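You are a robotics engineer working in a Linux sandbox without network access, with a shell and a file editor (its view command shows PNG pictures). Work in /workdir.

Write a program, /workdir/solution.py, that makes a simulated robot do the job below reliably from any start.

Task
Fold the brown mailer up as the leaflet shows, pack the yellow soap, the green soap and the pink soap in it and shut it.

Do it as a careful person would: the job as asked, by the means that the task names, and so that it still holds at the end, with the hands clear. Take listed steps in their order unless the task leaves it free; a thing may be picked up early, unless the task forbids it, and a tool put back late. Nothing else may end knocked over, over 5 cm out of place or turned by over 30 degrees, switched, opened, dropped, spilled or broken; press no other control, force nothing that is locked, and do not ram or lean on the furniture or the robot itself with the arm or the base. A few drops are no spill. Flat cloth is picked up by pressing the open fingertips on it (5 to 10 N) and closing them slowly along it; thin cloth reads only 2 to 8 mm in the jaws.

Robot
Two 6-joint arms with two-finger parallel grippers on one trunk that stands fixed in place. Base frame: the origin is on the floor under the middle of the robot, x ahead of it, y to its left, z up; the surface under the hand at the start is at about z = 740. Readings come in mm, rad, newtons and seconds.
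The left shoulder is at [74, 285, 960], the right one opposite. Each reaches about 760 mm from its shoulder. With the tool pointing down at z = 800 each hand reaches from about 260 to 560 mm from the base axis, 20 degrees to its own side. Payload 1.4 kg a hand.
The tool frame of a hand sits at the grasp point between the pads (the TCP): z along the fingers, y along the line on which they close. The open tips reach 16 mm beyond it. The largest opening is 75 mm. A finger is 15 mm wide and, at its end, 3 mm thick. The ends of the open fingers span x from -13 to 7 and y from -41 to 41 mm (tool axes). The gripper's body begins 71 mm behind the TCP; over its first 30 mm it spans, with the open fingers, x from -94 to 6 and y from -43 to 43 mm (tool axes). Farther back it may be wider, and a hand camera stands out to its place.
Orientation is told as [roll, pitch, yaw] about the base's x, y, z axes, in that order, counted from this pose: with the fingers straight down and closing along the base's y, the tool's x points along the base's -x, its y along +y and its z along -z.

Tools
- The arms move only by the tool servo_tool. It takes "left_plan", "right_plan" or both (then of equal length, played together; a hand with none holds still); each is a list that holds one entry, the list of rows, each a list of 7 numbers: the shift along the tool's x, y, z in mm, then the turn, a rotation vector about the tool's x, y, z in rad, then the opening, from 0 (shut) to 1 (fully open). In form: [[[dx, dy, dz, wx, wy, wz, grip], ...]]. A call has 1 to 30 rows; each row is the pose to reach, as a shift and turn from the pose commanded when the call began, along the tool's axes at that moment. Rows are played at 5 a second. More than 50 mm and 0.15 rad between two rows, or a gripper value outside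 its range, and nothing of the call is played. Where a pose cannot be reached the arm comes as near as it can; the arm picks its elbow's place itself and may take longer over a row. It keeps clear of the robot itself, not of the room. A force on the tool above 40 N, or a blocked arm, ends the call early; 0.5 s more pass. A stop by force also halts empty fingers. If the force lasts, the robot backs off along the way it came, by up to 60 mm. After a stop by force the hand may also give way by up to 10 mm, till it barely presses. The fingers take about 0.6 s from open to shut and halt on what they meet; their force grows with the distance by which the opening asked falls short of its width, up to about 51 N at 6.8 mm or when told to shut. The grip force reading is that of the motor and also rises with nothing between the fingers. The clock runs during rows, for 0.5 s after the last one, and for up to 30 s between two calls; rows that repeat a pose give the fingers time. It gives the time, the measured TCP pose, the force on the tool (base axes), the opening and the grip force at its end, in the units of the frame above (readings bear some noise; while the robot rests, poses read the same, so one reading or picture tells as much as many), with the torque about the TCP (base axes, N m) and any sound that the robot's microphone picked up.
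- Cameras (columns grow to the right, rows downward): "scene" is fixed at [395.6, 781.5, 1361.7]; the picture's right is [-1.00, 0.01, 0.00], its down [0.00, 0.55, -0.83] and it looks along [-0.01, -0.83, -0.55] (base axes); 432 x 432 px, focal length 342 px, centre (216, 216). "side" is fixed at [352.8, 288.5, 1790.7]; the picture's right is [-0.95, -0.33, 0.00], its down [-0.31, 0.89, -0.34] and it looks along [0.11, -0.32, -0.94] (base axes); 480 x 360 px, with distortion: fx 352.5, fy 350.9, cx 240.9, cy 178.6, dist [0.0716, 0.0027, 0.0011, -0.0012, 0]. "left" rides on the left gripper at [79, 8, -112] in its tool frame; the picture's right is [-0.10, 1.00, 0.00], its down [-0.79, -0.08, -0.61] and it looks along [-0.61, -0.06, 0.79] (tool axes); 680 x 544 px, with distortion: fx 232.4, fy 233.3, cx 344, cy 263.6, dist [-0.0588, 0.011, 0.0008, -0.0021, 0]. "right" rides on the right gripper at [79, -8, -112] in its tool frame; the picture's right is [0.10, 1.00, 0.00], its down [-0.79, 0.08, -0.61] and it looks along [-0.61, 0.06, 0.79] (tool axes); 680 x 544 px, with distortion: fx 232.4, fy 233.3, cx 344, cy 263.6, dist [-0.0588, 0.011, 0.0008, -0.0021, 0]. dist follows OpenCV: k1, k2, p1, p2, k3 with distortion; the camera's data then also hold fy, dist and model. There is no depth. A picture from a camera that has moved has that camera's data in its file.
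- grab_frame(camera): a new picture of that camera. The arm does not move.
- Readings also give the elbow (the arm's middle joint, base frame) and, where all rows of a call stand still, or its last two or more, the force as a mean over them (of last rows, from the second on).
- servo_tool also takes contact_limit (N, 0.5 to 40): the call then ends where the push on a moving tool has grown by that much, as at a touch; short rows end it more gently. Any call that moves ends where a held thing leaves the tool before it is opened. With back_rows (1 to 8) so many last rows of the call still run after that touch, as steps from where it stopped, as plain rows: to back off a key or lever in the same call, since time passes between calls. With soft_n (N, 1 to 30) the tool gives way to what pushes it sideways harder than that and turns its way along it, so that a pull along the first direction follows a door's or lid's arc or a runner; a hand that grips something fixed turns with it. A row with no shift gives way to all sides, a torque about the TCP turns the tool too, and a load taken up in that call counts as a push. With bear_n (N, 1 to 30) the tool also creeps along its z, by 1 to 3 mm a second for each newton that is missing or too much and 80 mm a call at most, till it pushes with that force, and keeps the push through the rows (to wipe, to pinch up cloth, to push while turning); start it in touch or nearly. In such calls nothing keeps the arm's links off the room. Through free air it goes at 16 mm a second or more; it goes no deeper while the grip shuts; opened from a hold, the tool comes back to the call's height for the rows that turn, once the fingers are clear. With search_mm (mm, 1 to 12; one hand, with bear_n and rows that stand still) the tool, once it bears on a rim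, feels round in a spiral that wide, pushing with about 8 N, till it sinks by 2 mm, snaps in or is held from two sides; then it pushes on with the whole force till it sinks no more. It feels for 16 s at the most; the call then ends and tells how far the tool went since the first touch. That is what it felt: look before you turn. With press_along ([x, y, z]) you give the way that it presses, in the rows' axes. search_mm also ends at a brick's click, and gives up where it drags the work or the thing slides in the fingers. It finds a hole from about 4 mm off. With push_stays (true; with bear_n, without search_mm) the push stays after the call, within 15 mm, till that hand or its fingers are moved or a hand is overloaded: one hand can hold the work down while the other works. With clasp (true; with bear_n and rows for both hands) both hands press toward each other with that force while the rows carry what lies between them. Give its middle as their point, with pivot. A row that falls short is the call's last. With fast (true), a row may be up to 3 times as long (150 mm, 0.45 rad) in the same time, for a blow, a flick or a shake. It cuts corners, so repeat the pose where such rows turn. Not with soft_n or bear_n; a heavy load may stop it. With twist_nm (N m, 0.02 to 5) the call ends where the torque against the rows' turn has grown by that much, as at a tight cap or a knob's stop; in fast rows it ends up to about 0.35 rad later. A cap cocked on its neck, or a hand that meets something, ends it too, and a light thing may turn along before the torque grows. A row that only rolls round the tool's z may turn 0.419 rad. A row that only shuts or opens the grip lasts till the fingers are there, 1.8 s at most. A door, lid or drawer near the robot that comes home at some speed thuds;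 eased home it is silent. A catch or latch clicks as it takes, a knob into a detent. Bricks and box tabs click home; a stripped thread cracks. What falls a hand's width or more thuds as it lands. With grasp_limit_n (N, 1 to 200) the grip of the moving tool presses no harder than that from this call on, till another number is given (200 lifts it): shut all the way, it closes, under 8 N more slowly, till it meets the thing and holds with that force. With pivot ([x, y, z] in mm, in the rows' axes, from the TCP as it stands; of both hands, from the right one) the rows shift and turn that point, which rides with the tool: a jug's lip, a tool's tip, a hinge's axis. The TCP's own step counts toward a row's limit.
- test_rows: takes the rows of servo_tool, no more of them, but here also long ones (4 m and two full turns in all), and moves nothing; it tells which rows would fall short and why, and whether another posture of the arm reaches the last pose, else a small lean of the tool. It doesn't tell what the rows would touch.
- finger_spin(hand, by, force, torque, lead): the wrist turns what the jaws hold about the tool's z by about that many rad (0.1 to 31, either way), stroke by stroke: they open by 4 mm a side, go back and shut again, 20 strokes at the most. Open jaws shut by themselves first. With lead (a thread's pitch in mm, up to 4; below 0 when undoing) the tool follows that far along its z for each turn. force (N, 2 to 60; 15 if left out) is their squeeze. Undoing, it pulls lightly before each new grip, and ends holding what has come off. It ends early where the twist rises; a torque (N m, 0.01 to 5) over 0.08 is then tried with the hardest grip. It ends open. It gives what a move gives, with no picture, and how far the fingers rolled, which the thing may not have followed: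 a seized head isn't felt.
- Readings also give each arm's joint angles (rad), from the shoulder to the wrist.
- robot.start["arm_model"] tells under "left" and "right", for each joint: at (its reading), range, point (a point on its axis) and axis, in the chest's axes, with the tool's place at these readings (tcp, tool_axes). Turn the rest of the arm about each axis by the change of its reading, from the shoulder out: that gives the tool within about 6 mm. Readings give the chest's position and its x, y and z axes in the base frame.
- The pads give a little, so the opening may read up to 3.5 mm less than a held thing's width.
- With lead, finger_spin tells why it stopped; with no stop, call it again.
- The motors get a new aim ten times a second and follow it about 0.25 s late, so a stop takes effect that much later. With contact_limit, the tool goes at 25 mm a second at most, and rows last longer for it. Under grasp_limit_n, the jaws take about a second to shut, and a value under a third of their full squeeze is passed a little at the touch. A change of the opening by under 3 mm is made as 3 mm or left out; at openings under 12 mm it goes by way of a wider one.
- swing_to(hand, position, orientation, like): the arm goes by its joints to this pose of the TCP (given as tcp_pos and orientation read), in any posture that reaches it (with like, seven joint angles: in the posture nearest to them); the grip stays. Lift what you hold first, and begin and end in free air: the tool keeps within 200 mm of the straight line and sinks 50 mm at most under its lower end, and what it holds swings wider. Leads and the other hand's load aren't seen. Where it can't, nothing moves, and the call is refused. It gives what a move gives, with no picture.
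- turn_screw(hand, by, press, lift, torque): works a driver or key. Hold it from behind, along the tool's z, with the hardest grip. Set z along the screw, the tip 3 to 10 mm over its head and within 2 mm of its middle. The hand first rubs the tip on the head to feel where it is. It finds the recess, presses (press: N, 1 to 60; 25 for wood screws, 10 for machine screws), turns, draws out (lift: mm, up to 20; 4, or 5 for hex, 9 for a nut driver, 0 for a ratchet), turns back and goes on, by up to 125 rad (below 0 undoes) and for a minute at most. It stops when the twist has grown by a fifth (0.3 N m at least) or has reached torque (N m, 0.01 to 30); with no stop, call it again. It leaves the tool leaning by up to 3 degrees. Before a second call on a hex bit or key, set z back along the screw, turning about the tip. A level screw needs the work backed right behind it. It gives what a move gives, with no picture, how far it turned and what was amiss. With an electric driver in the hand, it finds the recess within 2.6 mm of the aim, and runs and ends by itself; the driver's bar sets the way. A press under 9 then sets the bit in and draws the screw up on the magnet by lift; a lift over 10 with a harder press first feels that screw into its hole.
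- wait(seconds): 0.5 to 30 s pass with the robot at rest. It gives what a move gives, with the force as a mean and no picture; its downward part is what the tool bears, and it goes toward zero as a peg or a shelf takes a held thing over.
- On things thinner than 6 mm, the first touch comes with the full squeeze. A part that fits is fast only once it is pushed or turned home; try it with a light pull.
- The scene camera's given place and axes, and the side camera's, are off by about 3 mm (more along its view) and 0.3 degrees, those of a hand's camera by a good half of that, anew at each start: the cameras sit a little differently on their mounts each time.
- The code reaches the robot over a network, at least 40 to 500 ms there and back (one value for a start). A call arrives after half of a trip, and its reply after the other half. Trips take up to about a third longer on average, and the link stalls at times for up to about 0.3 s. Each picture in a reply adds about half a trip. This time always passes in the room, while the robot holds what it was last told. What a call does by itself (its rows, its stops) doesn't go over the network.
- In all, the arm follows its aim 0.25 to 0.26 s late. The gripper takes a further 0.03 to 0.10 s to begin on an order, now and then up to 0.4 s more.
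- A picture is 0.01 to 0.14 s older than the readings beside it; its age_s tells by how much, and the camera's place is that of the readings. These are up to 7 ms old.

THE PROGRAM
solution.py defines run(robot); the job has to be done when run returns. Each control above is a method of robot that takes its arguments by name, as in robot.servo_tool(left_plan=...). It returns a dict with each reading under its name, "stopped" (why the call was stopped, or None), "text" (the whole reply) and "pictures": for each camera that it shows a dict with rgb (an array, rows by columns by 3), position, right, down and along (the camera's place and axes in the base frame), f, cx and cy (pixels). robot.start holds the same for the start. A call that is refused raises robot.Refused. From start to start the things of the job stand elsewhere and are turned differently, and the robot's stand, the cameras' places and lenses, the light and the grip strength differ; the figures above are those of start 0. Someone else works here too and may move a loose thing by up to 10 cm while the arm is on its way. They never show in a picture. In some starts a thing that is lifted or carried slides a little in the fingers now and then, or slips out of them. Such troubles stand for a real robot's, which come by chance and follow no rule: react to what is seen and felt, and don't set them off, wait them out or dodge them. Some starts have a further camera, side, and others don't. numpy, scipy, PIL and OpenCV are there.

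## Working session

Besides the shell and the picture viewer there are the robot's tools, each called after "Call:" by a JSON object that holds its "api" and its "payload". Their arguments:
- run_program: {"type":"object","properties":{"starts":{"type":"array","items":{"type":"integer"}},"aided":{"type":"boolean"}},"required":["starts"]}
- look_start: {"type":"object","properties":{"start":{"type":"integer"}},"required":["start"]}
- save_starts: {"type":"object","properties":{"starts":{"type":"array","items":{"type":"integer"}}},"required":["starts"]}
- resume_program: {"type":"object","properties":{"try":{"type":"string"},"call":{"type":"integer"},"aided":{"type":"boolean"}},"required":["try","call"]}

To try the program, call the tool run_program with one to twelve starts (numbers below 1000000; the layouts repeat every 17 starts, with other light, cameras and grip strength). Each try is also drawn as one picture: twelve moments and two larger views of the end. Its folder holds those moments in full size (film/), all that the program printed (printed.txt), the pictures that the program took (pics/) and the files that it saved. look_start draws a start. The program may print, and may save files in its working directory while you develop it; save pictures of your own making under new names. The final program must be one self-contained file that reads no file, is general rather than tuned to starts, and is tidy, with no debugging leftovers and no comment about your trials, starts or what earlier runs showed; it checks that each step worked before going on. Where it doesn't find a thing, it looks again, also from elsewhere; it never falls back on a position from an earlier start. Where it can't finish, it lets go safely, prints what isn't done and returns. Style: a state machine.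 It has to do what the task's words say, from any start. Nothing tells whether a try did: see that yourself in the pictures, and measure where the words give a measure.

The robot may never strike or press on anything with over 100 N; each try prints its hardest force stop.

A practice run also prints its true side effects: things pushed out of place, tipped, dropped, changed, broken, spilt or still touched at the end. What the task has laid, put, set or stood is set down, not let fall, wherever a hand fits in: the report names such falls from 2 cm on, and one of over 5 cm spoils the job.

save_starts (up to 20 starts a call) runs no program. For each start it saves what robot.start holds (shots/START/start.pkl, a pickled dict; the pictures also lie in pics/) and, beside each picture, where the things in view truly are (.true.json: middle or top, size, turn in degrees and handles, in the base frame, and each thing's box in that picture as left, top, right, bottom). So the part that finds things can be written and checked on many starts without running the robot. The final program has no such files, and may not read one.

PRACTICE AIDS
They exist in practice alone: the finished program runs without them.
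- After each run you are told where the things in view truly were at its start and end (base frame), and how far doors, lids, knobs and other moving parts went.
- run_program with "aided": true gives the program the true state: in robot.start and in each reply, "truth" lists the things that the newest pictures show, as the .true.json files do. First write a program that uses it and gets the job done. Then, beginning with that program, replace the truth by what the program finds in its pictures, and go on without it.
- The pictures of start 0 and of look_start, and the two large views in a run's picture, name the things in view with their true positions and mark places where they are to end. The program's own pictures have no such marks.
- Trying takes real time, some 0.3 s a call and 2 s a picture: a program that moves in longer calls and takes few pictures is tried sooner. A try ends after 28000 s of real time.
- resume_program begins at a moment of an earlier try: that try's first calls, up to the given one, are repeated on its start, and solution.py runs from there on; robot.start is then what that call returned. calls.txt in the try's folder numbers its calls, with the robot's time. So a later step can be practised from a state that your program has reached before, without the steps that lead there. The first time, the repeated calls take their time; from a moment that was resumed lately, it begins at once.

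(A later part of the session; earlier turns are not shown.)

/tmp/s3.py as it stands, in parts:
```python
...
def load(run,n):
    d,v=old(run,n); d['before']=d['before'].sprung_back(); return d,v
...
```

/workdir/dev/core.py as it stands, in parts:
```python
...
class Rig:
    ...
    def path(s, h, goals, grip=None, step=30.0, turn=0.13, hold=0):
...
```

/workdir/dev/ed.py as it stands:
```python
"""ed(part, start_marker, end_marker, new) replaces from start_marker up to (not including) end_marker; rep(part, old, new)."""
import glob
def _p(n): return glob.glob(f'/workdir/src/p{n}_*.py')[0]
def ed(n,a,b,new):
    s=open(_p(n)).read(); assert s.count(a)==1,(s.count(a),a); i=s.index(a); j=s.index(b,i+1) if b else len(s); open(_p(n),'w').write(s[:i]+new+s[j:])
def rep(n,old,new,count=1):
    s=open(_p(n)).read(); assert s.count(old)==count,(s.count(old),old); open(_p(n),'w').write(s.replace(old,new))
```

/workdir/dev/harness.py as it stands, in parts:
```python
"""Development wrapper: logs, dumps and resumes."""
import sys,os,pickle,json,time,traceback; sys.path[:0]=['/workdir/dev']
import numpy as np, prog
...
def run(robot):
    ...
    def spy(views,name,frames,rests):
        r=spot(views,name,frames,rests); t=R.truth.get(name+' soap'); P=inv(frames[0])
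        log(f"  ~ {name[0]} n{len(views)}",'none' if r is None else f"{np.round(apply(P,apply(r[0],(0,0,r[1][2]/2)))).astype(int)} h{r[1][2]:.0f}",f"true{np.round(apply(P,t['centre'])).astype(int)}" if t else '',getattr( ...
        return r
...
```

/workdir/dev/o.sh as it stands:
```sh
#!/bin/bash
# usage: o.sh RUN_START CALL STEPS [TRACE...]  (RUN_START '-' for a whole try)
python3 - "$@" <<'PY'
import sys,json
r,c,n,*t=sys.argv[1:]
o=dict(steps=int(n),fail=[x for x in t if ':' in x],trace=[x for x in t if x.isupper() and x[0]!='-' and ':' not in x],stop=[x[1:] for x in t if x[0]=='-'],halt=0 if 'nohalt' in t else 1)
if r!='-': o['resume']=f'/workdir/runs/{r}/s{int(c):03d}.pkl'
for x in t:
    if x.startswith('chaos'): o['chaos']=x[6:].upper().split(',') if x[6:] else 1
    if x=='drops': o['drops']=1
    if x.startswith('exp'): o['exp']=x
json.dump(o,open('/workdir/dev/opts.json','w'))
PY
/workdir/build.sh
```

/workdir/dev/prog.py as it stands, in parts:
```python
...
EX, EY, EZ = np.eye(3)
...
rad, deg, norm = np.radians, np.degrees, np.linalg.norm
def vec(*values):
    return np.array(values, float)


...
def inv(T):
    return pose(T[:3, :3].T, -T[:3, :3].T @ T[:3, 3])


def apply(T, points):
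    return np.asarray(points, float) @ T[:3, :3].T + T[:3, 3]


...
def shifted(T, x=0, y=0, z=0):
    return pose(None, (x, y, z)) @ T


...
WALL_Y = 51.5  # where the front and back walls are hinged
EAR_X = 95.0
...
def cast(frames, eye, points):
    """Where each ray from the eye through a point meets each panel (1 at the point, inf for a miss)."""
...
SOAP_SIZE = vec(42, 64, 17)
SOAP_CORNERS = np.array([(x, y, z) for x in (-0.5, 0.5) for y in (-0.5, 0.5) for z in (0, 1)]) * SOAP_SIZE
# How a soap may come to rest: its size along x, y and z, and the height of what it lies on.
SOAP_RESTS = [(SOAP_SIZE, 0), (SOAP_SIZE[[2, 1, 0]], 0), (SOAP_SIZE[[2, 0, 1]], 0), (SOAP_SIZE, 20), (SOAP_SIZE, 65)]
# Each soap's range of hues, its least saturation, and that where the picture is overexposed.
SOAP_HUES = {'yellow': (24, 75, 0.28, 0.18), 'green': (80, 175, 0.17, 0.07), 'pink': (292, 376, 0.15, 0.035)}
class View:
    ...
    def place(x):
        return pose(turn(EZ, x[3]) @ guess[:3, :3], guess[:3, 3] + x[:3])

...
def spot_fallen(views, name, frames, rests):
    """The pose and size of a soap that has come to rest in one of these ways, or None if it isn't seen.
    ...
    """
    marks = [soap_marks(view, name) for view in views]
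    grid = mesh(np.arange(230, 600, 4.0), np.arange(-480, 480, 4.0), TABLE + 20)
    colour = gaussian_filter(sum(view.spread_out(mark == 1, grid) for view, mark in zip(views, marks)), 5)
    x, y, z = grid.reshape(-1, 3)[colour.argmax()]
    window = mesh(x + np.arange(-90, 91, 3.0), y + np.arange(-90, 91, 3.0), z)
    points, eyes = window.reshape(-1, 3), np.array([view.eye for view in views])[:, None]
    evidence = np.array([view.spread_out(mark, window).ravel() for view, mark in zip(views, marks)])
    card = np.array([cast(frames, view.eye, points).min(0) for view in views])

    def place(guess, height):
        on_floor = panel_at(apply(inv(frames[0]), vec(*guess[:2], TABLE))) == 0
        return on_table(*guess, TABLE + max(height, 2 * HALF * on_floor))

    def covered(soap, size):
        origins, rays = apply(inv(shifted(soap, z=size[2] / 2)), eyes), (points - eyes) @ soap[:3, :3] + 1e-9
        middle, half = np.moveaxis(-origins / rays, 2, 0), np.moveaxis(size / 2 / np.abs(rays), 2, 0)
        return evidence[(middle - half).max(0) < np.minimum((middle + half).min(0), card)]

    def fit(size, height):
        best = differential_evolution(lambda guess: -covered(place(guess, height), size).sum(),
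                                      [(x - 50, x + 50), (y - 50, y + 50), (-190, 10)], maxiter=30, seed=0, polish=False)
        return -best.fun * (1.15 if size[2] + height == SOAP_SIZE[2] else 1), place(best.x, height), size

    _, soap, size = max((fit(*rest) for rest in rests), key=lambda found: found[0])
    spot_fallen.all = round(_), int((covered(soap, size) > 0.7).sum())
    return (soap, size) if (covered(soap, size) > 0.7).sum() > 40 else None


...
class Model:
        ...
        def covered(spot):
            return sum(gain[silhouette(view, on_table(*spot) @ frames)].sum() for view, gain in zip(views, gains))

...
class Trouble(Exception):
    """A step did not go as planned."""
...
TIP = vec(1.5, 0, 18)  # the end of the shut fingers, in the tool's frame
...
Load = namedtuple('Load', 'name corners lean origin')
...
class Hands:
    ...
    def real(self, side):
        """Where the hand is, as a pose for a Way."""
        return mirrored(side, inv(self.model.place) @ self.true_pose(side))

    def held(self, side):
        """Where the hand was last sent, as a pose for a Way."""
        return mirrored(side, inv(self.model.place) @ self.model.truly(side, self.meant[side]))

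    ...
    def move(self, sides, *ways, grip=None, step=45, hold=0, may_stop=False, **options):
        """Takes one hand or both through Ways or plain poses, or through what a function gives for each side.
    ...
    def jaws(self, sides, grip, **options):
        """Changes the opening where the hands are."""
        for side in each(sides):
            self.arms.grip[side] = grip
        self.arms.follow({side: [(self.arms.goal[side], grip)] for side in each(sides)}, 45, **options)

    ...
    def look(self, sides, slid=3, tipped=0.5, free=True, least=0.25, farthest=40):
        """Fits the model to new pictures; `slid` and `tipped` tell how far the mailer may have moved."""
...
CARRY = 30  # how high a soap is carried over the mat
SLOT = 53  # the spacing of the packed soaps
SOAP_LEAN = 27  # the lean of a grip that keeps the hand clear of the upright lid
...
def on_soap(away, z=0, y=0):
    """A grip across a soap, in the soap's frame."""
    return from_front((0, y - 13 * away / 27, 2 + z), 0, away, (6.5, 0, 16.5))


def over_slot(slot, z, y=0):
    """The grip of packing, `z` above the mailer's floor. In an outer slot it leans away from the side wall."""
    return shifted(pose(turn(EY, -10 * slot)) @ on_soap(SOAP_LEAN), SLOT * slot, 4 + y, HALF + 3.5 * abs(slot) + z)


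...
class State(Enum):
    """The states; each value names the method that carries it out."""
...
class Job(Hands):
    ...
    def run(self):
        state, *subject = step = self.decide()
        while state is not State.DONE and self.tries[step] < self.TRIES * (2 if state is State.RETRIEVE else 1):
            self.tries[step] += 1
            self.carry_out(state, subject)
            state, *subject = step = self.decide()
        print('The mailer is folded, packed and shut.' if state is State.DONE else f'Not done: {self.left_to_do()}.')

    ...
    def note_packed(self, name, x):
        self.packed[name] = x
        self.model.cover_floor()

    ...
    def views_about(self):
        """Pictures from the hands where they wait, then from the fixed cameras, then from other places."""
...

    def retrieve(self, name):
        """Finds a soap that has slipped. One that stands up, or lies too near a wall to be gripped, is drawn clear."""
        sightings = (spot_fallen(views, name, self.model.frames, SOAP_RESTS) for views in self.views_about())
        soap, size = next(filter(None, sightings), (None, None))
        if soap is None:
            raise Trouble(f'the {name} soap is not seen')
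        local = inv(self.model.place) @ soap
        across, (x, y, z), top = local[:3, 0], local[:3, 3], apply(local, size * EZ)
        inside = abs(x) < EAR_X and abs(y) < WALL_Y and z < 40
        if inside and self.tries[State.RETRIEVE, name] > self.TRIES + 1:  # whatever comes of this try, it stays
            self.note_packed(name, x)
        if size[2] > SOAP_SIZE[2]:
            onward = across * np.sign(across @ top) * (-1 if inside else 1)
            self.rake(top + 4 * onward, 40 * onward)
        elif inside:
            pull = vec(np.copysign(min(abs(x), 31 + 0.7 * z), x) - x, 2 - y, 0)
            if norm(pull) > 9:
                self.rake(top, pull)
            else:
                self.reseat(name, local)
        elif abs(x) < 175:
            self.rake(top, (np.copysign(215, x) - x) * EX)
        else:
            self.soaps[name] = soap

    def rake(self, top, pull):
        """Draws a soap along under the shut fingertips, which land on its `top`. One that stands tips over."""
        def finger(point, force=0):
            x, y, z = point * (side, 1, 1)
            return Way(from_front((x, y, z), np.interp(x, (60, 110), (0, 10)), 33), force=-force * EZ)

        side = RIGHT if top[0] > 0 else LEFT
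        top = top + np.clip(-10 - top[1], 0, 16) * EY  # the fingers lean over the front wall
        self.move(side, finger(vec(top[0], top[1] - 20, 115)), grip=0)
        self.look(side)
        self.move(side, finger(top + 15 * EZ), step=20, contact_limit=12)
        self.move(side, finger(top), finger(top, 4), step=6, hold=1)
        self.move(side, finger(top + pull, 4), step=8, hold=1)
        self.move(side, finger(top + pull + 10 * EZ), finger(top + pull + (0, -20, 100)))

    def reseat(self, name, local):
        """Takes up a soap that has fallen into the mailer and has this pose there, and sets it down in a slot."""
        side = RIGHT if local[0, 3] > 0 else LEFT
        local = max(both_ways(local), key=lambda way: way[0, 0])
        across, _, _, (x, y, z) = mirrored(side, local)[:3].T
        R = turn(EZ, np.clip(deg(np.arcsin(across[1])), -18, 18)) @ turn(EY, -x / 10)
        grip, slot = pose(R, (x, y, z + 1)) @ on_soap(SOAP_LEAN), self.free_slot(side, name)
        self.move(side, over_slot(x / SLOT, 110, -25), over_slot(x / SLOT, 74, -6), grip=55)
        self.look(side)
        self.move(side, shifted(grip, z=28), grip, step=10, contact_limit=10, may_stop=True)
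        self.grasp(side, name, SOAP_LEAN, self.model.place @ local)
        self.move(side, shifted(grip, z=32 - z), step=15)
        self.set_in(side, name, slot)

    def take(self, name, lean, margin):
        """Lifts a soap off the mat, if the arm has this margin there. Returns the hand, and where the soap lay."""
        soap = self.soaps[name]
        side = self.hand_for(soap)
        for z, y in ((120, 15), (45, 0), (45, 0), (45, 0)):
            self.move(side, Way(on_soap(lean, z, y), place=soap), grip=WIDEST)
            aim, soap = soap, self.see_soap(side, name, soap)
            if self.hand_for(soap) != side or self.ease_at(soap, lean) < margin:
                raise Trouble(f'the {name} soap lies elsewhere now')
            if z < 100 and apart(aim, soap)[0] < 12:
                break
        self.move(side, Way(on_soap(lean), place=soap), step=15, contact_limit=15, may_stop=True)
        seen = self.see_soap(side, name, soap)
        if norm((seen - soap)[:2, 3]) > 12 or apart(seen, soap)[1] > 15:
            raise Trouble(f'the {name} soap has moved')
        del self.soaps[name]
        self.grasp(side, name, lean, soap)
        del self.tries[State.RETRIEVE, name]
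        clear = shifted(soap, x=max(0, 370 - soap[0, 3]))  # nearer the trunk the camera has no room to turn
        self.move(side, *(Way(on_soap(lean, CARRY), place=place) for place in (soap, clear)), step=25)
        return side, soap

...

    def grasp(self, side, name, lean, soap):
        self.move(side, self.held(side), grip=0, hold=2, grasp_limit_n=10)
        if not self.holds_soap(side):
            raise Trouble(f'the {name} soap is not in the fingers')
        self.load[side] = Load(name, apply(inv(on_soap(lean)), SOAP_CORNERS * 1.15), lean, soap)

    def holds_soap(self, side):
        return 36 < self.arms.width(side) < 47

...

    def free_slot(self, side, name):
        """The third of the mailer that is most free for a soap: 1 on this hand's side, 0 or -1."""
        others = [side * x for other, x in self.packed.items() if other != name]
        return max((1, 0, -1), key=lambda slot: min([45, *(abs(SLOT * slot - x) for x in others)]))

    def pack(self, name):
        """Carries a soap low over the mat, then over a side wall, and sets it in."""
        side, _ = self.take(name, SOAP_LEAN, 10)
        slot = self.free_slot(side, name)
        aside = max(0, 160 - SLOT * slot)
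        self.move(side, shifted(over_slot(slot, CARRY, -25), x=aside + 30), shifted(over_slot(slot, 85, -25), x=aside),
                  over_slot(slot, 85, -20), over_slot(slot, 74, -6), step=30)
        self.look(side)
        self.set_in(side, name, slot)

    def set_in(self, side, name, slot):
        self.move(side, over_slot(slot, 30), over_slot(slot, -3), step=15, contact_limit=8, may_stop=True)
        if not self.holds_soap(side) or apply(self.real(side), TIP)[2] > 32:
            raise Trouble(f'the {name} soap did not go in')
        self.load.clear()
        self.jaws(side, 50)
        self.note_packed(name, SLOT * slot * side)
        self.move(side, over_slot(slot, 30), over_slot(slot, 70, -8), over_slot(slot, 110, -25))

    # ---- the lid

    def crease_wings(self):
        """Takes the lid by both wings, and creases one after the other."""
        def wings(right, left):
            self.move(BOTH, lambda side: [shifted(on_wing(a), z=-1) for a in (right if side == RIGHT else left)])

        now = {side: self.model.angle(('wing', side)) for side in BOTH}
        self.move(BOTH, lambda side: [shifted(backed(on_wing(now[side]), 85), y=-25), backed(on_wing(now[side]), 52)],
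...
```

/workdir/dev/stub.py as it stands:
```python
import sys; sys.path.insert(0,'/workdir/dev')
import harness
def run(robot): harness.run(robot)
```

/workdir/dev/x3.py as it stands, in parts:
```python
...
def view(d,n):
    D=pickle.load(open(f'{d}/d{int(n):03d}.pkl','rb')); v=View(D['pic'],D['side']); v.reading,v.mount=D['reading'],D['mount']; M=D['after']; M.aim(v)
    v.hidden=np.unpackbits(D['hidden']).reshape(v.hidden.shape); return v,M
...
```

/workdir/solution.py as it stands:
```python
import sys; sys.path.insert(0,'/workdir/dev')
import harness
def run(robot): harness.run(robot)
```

```bash
cd /workdir && cat > /tmp/e6.py <<'E'
import sys; sys.path.insert(0,'/workdir/dev')
from ed import *
s=open('/workdir/src/p6_job.py').read()
def swap(s,a,b,new):
    i=s.index(a); j=s.index(b,i); return s[:i]+new+s[j:]
s=swap(s,'    def retrieve(self','    def rake(self','''    def retrieve(self, name):
        """Finds a soap that has slipped. If it stands up it is laid flat, and if it lies by a wall it is drawn clear."""
        sightings = (spot_fallen(views, name, self.model.frames, SOAP_RESTS) for views in self.views_about())
        soap, size = next(filter(None, sightings), (None, None))
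        if soap is None:
            raise Trouble(f'the {name} soap is not seen')
        local = inv(self.model.place) @ soap
        across, (x, y, z), top = local[:3, 0], local[:3, 3], apply(local, size * EZ)
        inside, flat = abs(x) < EAR_X and abs(y) < WALL_Y and z < 40, size[2] == SOAP_SIZE[2]
        to_slot = vec((SLOT - 2) * np.clip(round(x / SLOT), -1, 1) - x, 5 - y, 0)
        if inside and (flat and norm(to_slot) < 9 or self.tries[State.RETRIEVE, name] == self.TRIES):
            self.note_packed(name, x)
        elif not flat:
            onward = across * np.sign(across @ top) * (-1 if inside else 1)
            self.rake(top + 4 * onward, 40 * onward)
        elif abs(x) < 175:
            self.rake(top, to_slot if inside else (np.copysign(215, x) - x) * EX)
        else:
            self.soaps[name] = soap

''')
s=swap(s,'    def reseat(self','    def take(self','')
s=swap(s,'    def grasp(self','    def holds_soap(self','')
s=s.replace('''        del self.soaps[name]
        self.grasp(side, name, lean, soap)
        del self.tries[State.RETRIEVE, name]
''','''        self.move(side, self.held(side), grip=0, hold=2, grasp_limit_n=10)
        del self.soaps[name], self.tries[State.RETRIEVE, name]
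        if not self.holds_soap(side):
            raise Trouble(f'the {name} soap is not in the fingers')
        self.load[side] = Load(name, apply(inv(on_soap(lean)), SOAP_CORNERS * 1.15), lean, soap)
''')
s=swap(s,'    def free_slot(self','    # ---- the lid','''    def pack(self, name):
        """Sets a soap down in the third of the mailer that is most free."""
        side, _ = self.take(name, SOAP_LEAN, 10)
        taken = [side * x for x in self.packed.values()]
        slot = max((1, 0, -1), key=lambda slot: min([40, *(abs(SLOT * slot - x) for x in taken)]))
        aside = max(0, 160 - SLOT * slot)
        self.move(side, shifted(over_slot(slot, CARRY, -25), x=aside + 30), shifted(over_slot(slot, 85, -25), x=aside),
                  over_slot(slot, 85, -20), over_slot(slot, 74, -6), step=30)
        self.look(side)
        self.move(side, over_slot(slot, 30), over_slot(slot, -3), step=15, contact_limit=8, may_stop=True)
        if not self.holds_soap(side) or apply(self.real(side), TIP)[2] > 32:
            raise Trouble(f'the {name} soap did not go in')
        self.load.clear()
        self.jaws(side, 50)
        self.note_packed(name, SLOT * slot * side)
        self.move(side, over_slot(slot, 30), over_slot(slot, 70, -8), over_slot(slot, 110, -25))

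''')
s=s.replace(' * (2 if state is State.RETRIEVE else 1)','')
open('/workdir/src/p6_job.py','w').write(s)
rep(3,'''SOAP_RESTS = [(SOAP_SIZE, 0), (SOAP_SIZE[[2, 1, 0]], 0), (SOAP_SIZE[[2, 0, 1]], 0), (SOAP_SIZE, 20), (SOAP_SIZE, 65)]
''','''ON_EDGE, ON_END = SOAP_SIZE[[2, 1, 0]], SOAP_SIZE[[2, 0, 1]]
SOAP_RESTS = [(SOAP_SIZE, 0), (ON_EDGE, 0), (ON_END, 0), (SOAP_SIZE, 20), (ON_EDGE, 20), (SOAP_SIZE, 65)]
''')
rep(3,'''# How a soap may come to rest: its size along x, y and z, and the height of what it lies on.
ON_EDGE, ON_END = SOAP_SIZE[[2, 1, 0]], SOAP_SIZE[[2, 0, 1]]
''','''ON_EDGE, ON_END = SOAP_SIZE[[2, 1, 0]], SOAP_SIZE[[2, 0, 1]]
# How a soap may come to rest: its size along x, y and z, and the height of the mat, soap or wall under it.
''')
rep(3,'''    spot_fallen.all = round(_), int((covered(soap, size) > 0.7).sum())
''','')
rep(3,'''        best = differential_evolution(lambda guess: -covered(place(guess, height), size).sum(),
                                      [(x - 50, x + 50), (y - 50, y + 50), (-190, 10)], maxiter=30, seed=0, polish=False)
        return -best.fun * (1.15 if size[2] + height == SOAP_SIZE[2] else 1), place(best.x, height), size
''','''        best = differential_evolution(lambda guess: -covered(place(guess, height), size).sum(), bounds,
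                                      maxiter=30, seed=0, polish=False)
        lowest = size[2] + height == SOAP_SIZE[2]  # the likeliest way to rest
        return -best.fun + 0.15 * abs(best.fun) * lowest, place(best.x, height), size
''')
rep(3,'''    card = np.array([cast(frames, view.eye, points).min(0) for view in views])
''','''    card = np.array([cast(frames, view.eye, points).min(0) for view in views])
    bounds = (x - 50, x + 50), (y - 50, y + 50), (-190, 10)
''')
rep(6,'''"""Finds a soap that has slipped. If it stands up it is laid flat, and if it lies by a wall it is drawn clear."""''','''"""Finds a soap that has slipped. One that stands is laid flat, and one that lies by a wall is drawn clear."""''')
h=open('/workdir/dev/harness.py').read()
h=h.replace(",getattr(spy,'all','')","")
open('/workdir/dev/harness.py','w').write(h)
E
python3 /tmp/e6.py; dev/o.sh - 0 16 nohalt; awk 'length>120{print FILENAME": "FNR}' src/p*.py; python3 -m pyflakes dev/prog.py 2>&1 | head; grep -H "== RECOVER" runs/132_start1059/log.txt runs/132_start1063/log.txt
```

```text
python3.13: No module named pyflakes
runs/132_start1059/log.txt:== RECOVER [] call 258 t=470
runs/132_start1059/log.txt:== RECOVER [] call 309 t=555
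runs/132_start1059/log.txt:== RECOVER [] call 334 t=594
runs/132_start1059/log.txt:== RECOVER [] call 393 t=699
runs/132_start1059/log.txt:== RECOVER [] call 448 t=792
runs/132_start1063/log.txt:== RECOVER [] call 263 t=494
runs/132_start1063/log.txt:== RECOVER [] call 322 t=602
runs/132_start1063/log.txt:== RECOVER [] call 375 t=700
runs/132_start1063/log.txt:== RECOVER [] call 406 t=755
runs/132_start1063/log.txt:== RECOVER [] call 427 t=790
runs/132_start1063/log.txt:== RECOVER [] call 446 t=822
```

```bash
cd /workdir; cat build.sh; cat dev/o.sh; cat dev/opts* 2>/dev/null; wc -l src/*.py; cat dev/rl.sh
```

```text
#!/bin/bash
# joins the parts; "final" writes the self-contained solution.py, anything else keeps the development stub
cd /workdir; cat src/p[0-9]*.py > dev/prog.py
if [ "$1" = final ]; then cp dev/prog.py solution.py; else cp dev/stub.py solution.py; fi
#!/bin/bash
# usage: o.sh RUN_START CALL STEPS [TRACE...]  (RUN_START '-' for a whole try)
python3 - "$@" <<'PY'
import sys,json
r,c,n,*t=sys.argv[1:]
o=dict(steps=int(n),fail=[x for x in t if ':' in x],trace=[x for x in t if x.isupper() and x[0]!='-' and ':' not in x],stop=[x[1:] for x in t if x[0]=='-'],halt=0 if 'nohalt' in t else 1)
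if r!='-': o['resume']=f'/workdir/runs/{r}/s{int(c):03d}.pkl'
for x in t:
    if x.startswith('chaos'): o['chaos']=x[6:].upper().split(',') if x[6:] else 1
    if x=='drops': o['drops']=1
    if x.startswith('exp'): o['exp']=x
json.dump(o,open('/workdir/dev/opts.json','w'))
PY
/workdir/build.sh
{"steps": 16, "fail": [], "trace": [], "stop": [], "halt": 0}   237 src/p1_geometry.py
   119 src/p2_mailer.py
   621 src/p3_sight.py
   250 src/p4_motion.py
   132 src/p5_poses.py
   797 src/p6_job.py
  2156 total
#!/bin/bash
# short log of the soap stage
for f in /workdir/runs/$1*/log.txt; do echo "--- $f" | sed 's/.*runs.//'; awk '/== (PACK|RECOVER|RETRIEVE)/{p=1} p' $f | grep -E "^==|DROP|SOAPS|TROUBLE|  ~ |END|passed its limit|out of reach|Error|File|${2:-zzzz}" | grep -vE "== (RECOVER|CREASE_TUCK|WINGS_IN)" | sed -E 's/ t=[0-9]+//; s/ +/ /g' | cut -c1-150; done
```

Call:
{"api": "resume_program", "payload": {"try": "132_start1059", "call": 448, "aided": true}}

```text
start 1059: the program ran to its end; ended at 1010 s after 137 calls; force stops 0; side effects: mint soap was dropped, not set down; green soap was let fall 6 cm into its place; picture: runs/133_start1059/film.png
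truly, at the start (base frame, mm): brown mailer middle [263.0, -22.0, 741.0], turned -121.0 degrees; yellow soap middle [278.0, 307.0, 748.0], turned -88.0 degrees; brown mailer inside top [267.0, -24.0, 743.0], turned -121.0 degrees; green soap middle [280.0, -385.0, 748.0], turned -86.0 degrees; pink soap middle [427.0, -366.0, 748.0], turned -97.0 degrees; brown mailer right lid wing middle [348.0, -200.0, 741.0], turned to 0.0 degrees (shut 90.0, open 0.0); brown mailer left front ear middle [254.0, 121.0, 741.0], turned to -0.0 degrees (shut 90.0, open 0.0); brown mailer left outer wall middle [330.0, 90.0, 741.0], turned to -0.0 degrees (shut 90.0, open 0.0); brown mailer front wall middle [192.0, 21.0, 741.0], turned to 0.0 degrees (shut 90.0, open 0.0); brown mailer right back ear middle [273.0, -164.0, 741.0], turned to 0.0 degrees (shut 90.0, open 0.0); brown mailer left wall top middle [348.0, 120.0, 741.0], turned to -0.0 degrees (shut 90.0, open 0.0); brown mailer tuck flap middle [471.0, -146.0, 741.0], turned to -0.0 degrees (shut 90.0, open 0.0); brown mailer left back ear middle [394.0, 38.0, 741.0], turned to 0.0 degrees (shut 90.0, open 0.0); brown mailer left inner wall middle [365.0, 149.0, 741.0], turned to -0.0 degrees (shut 90.0, open 0.0); brown mailer back wall middle [335.0, -64.0, 741.0], turned to -0.0 degrees (shut 90.0, open 0.0); brown mailer lid middle [405.0, -106.0, 741.0], turned to -0.0 degrees (shut 90.0, open 0.0)
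truly, at the end (base frame, mm): brown mailer middle [378.0, -27.0, 741.0], turned -86.0 degrees; yellow soap middle [391.0, 29.0, 751.0], turned -86.0 degrees; brown mailer inside top [382.0, -27.0, 743.0], turned -86.0 degrees; green soap middle [385.0, -80.0, 751.0], turned -82.0 degrees; pink soap middle [397.0, -74.0, 768.0], turned 160.0 degrees; brown mailer left wall top middle [371.0, 68.0, 805.0], turned to 79.4 degrees (shut 90.0, open 0.0); brown mailer right wall top middle [385.0, -122.0, 805.0], turned to 80.0 degrees (shut 90.0, open 0.0); brown mailer left lid wing middle [373.0, 60.0, 779.0], turned to 89.1 degrees (shut 90.0, open 0.0); brown mailer left outer wall middle [370.0, 71.0, 773.0], turned to 89.7 degrees (shut 90.0, open 0.0); brown mailer left inner wall middle [371.0, 64.0, 775.0], turned to 99.8 degrees (shut 90.0, open 0.0); brown mailer left front ear middle [341.0, 65.0, 772.0], turned to 89.5 degrees (shut 90.0, open 0.0); brown mailer right lid wing middle [386.0, -114.0, 779.0], turned to 89.1 degrees (shut 90.0, open 0.0); brown mailer right outer wall middle [386.0, -125.0, 773.0], turned to 89.6 degrees (shut 90.0, open 0.0); brown mailer right inner wall middle [385.0, -118.0, 775.0], turned to 99.3 degrees (shut 90.0, open 0.0); brown mailer left back ear middle [399.0, 70.0, 771.0], turned to 89.5 degrees (shut 90.0, open 0.0); brown mailer right back ear middle [414.0, -120.0, 771.0], turned to 89.5 degrees (shut 90.0, open 0.0)
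truly, parts that move: brown mailer right lid wing turns from 90 (shut) to 0 (open) degrees: 0 at the start, 0 to 120 on the way, 89.1 at the end; brown mailer left front ear turns from 90 (shut) to 0 (open) degrees: -0 at the start, -27.3 to 159.4 on the way, 89.5 at the end; brown mailer left outer wall turns from 90 (shut) to 0 (open) degrees: -0 at the start, -0 to 90.6 on the way, 89.7 at the end; brown mailer front wall turns from 90 (shut) to 0 (open) degrees: 0 at the start, 0 to 146.3 on the way, 89.2 at the end; brown mailer right back ear turns from 90 (shut) to 0 (open) degrees: 0 at the start, 0 to 157.4 on the way, 89.5 at the end; brown mailer left wall top turns from 90 (shut) to 0 (open) degrees: -0 at the start, -0.1 to 81.1 on the way, 79.4 at the end; brown mailer tuck flap turns from 90 (shut) to 0 (open) degrees: -0 at the start, -0.5 to 130.5 on the way, 88.1 at the end; brown mailer left back ear turns from 90 (shut) to 0 (open) degrees: 0 at the start, 0 to 157.8 on the way, 89.5 at the end
The mailer is folded, packed and shut.
```

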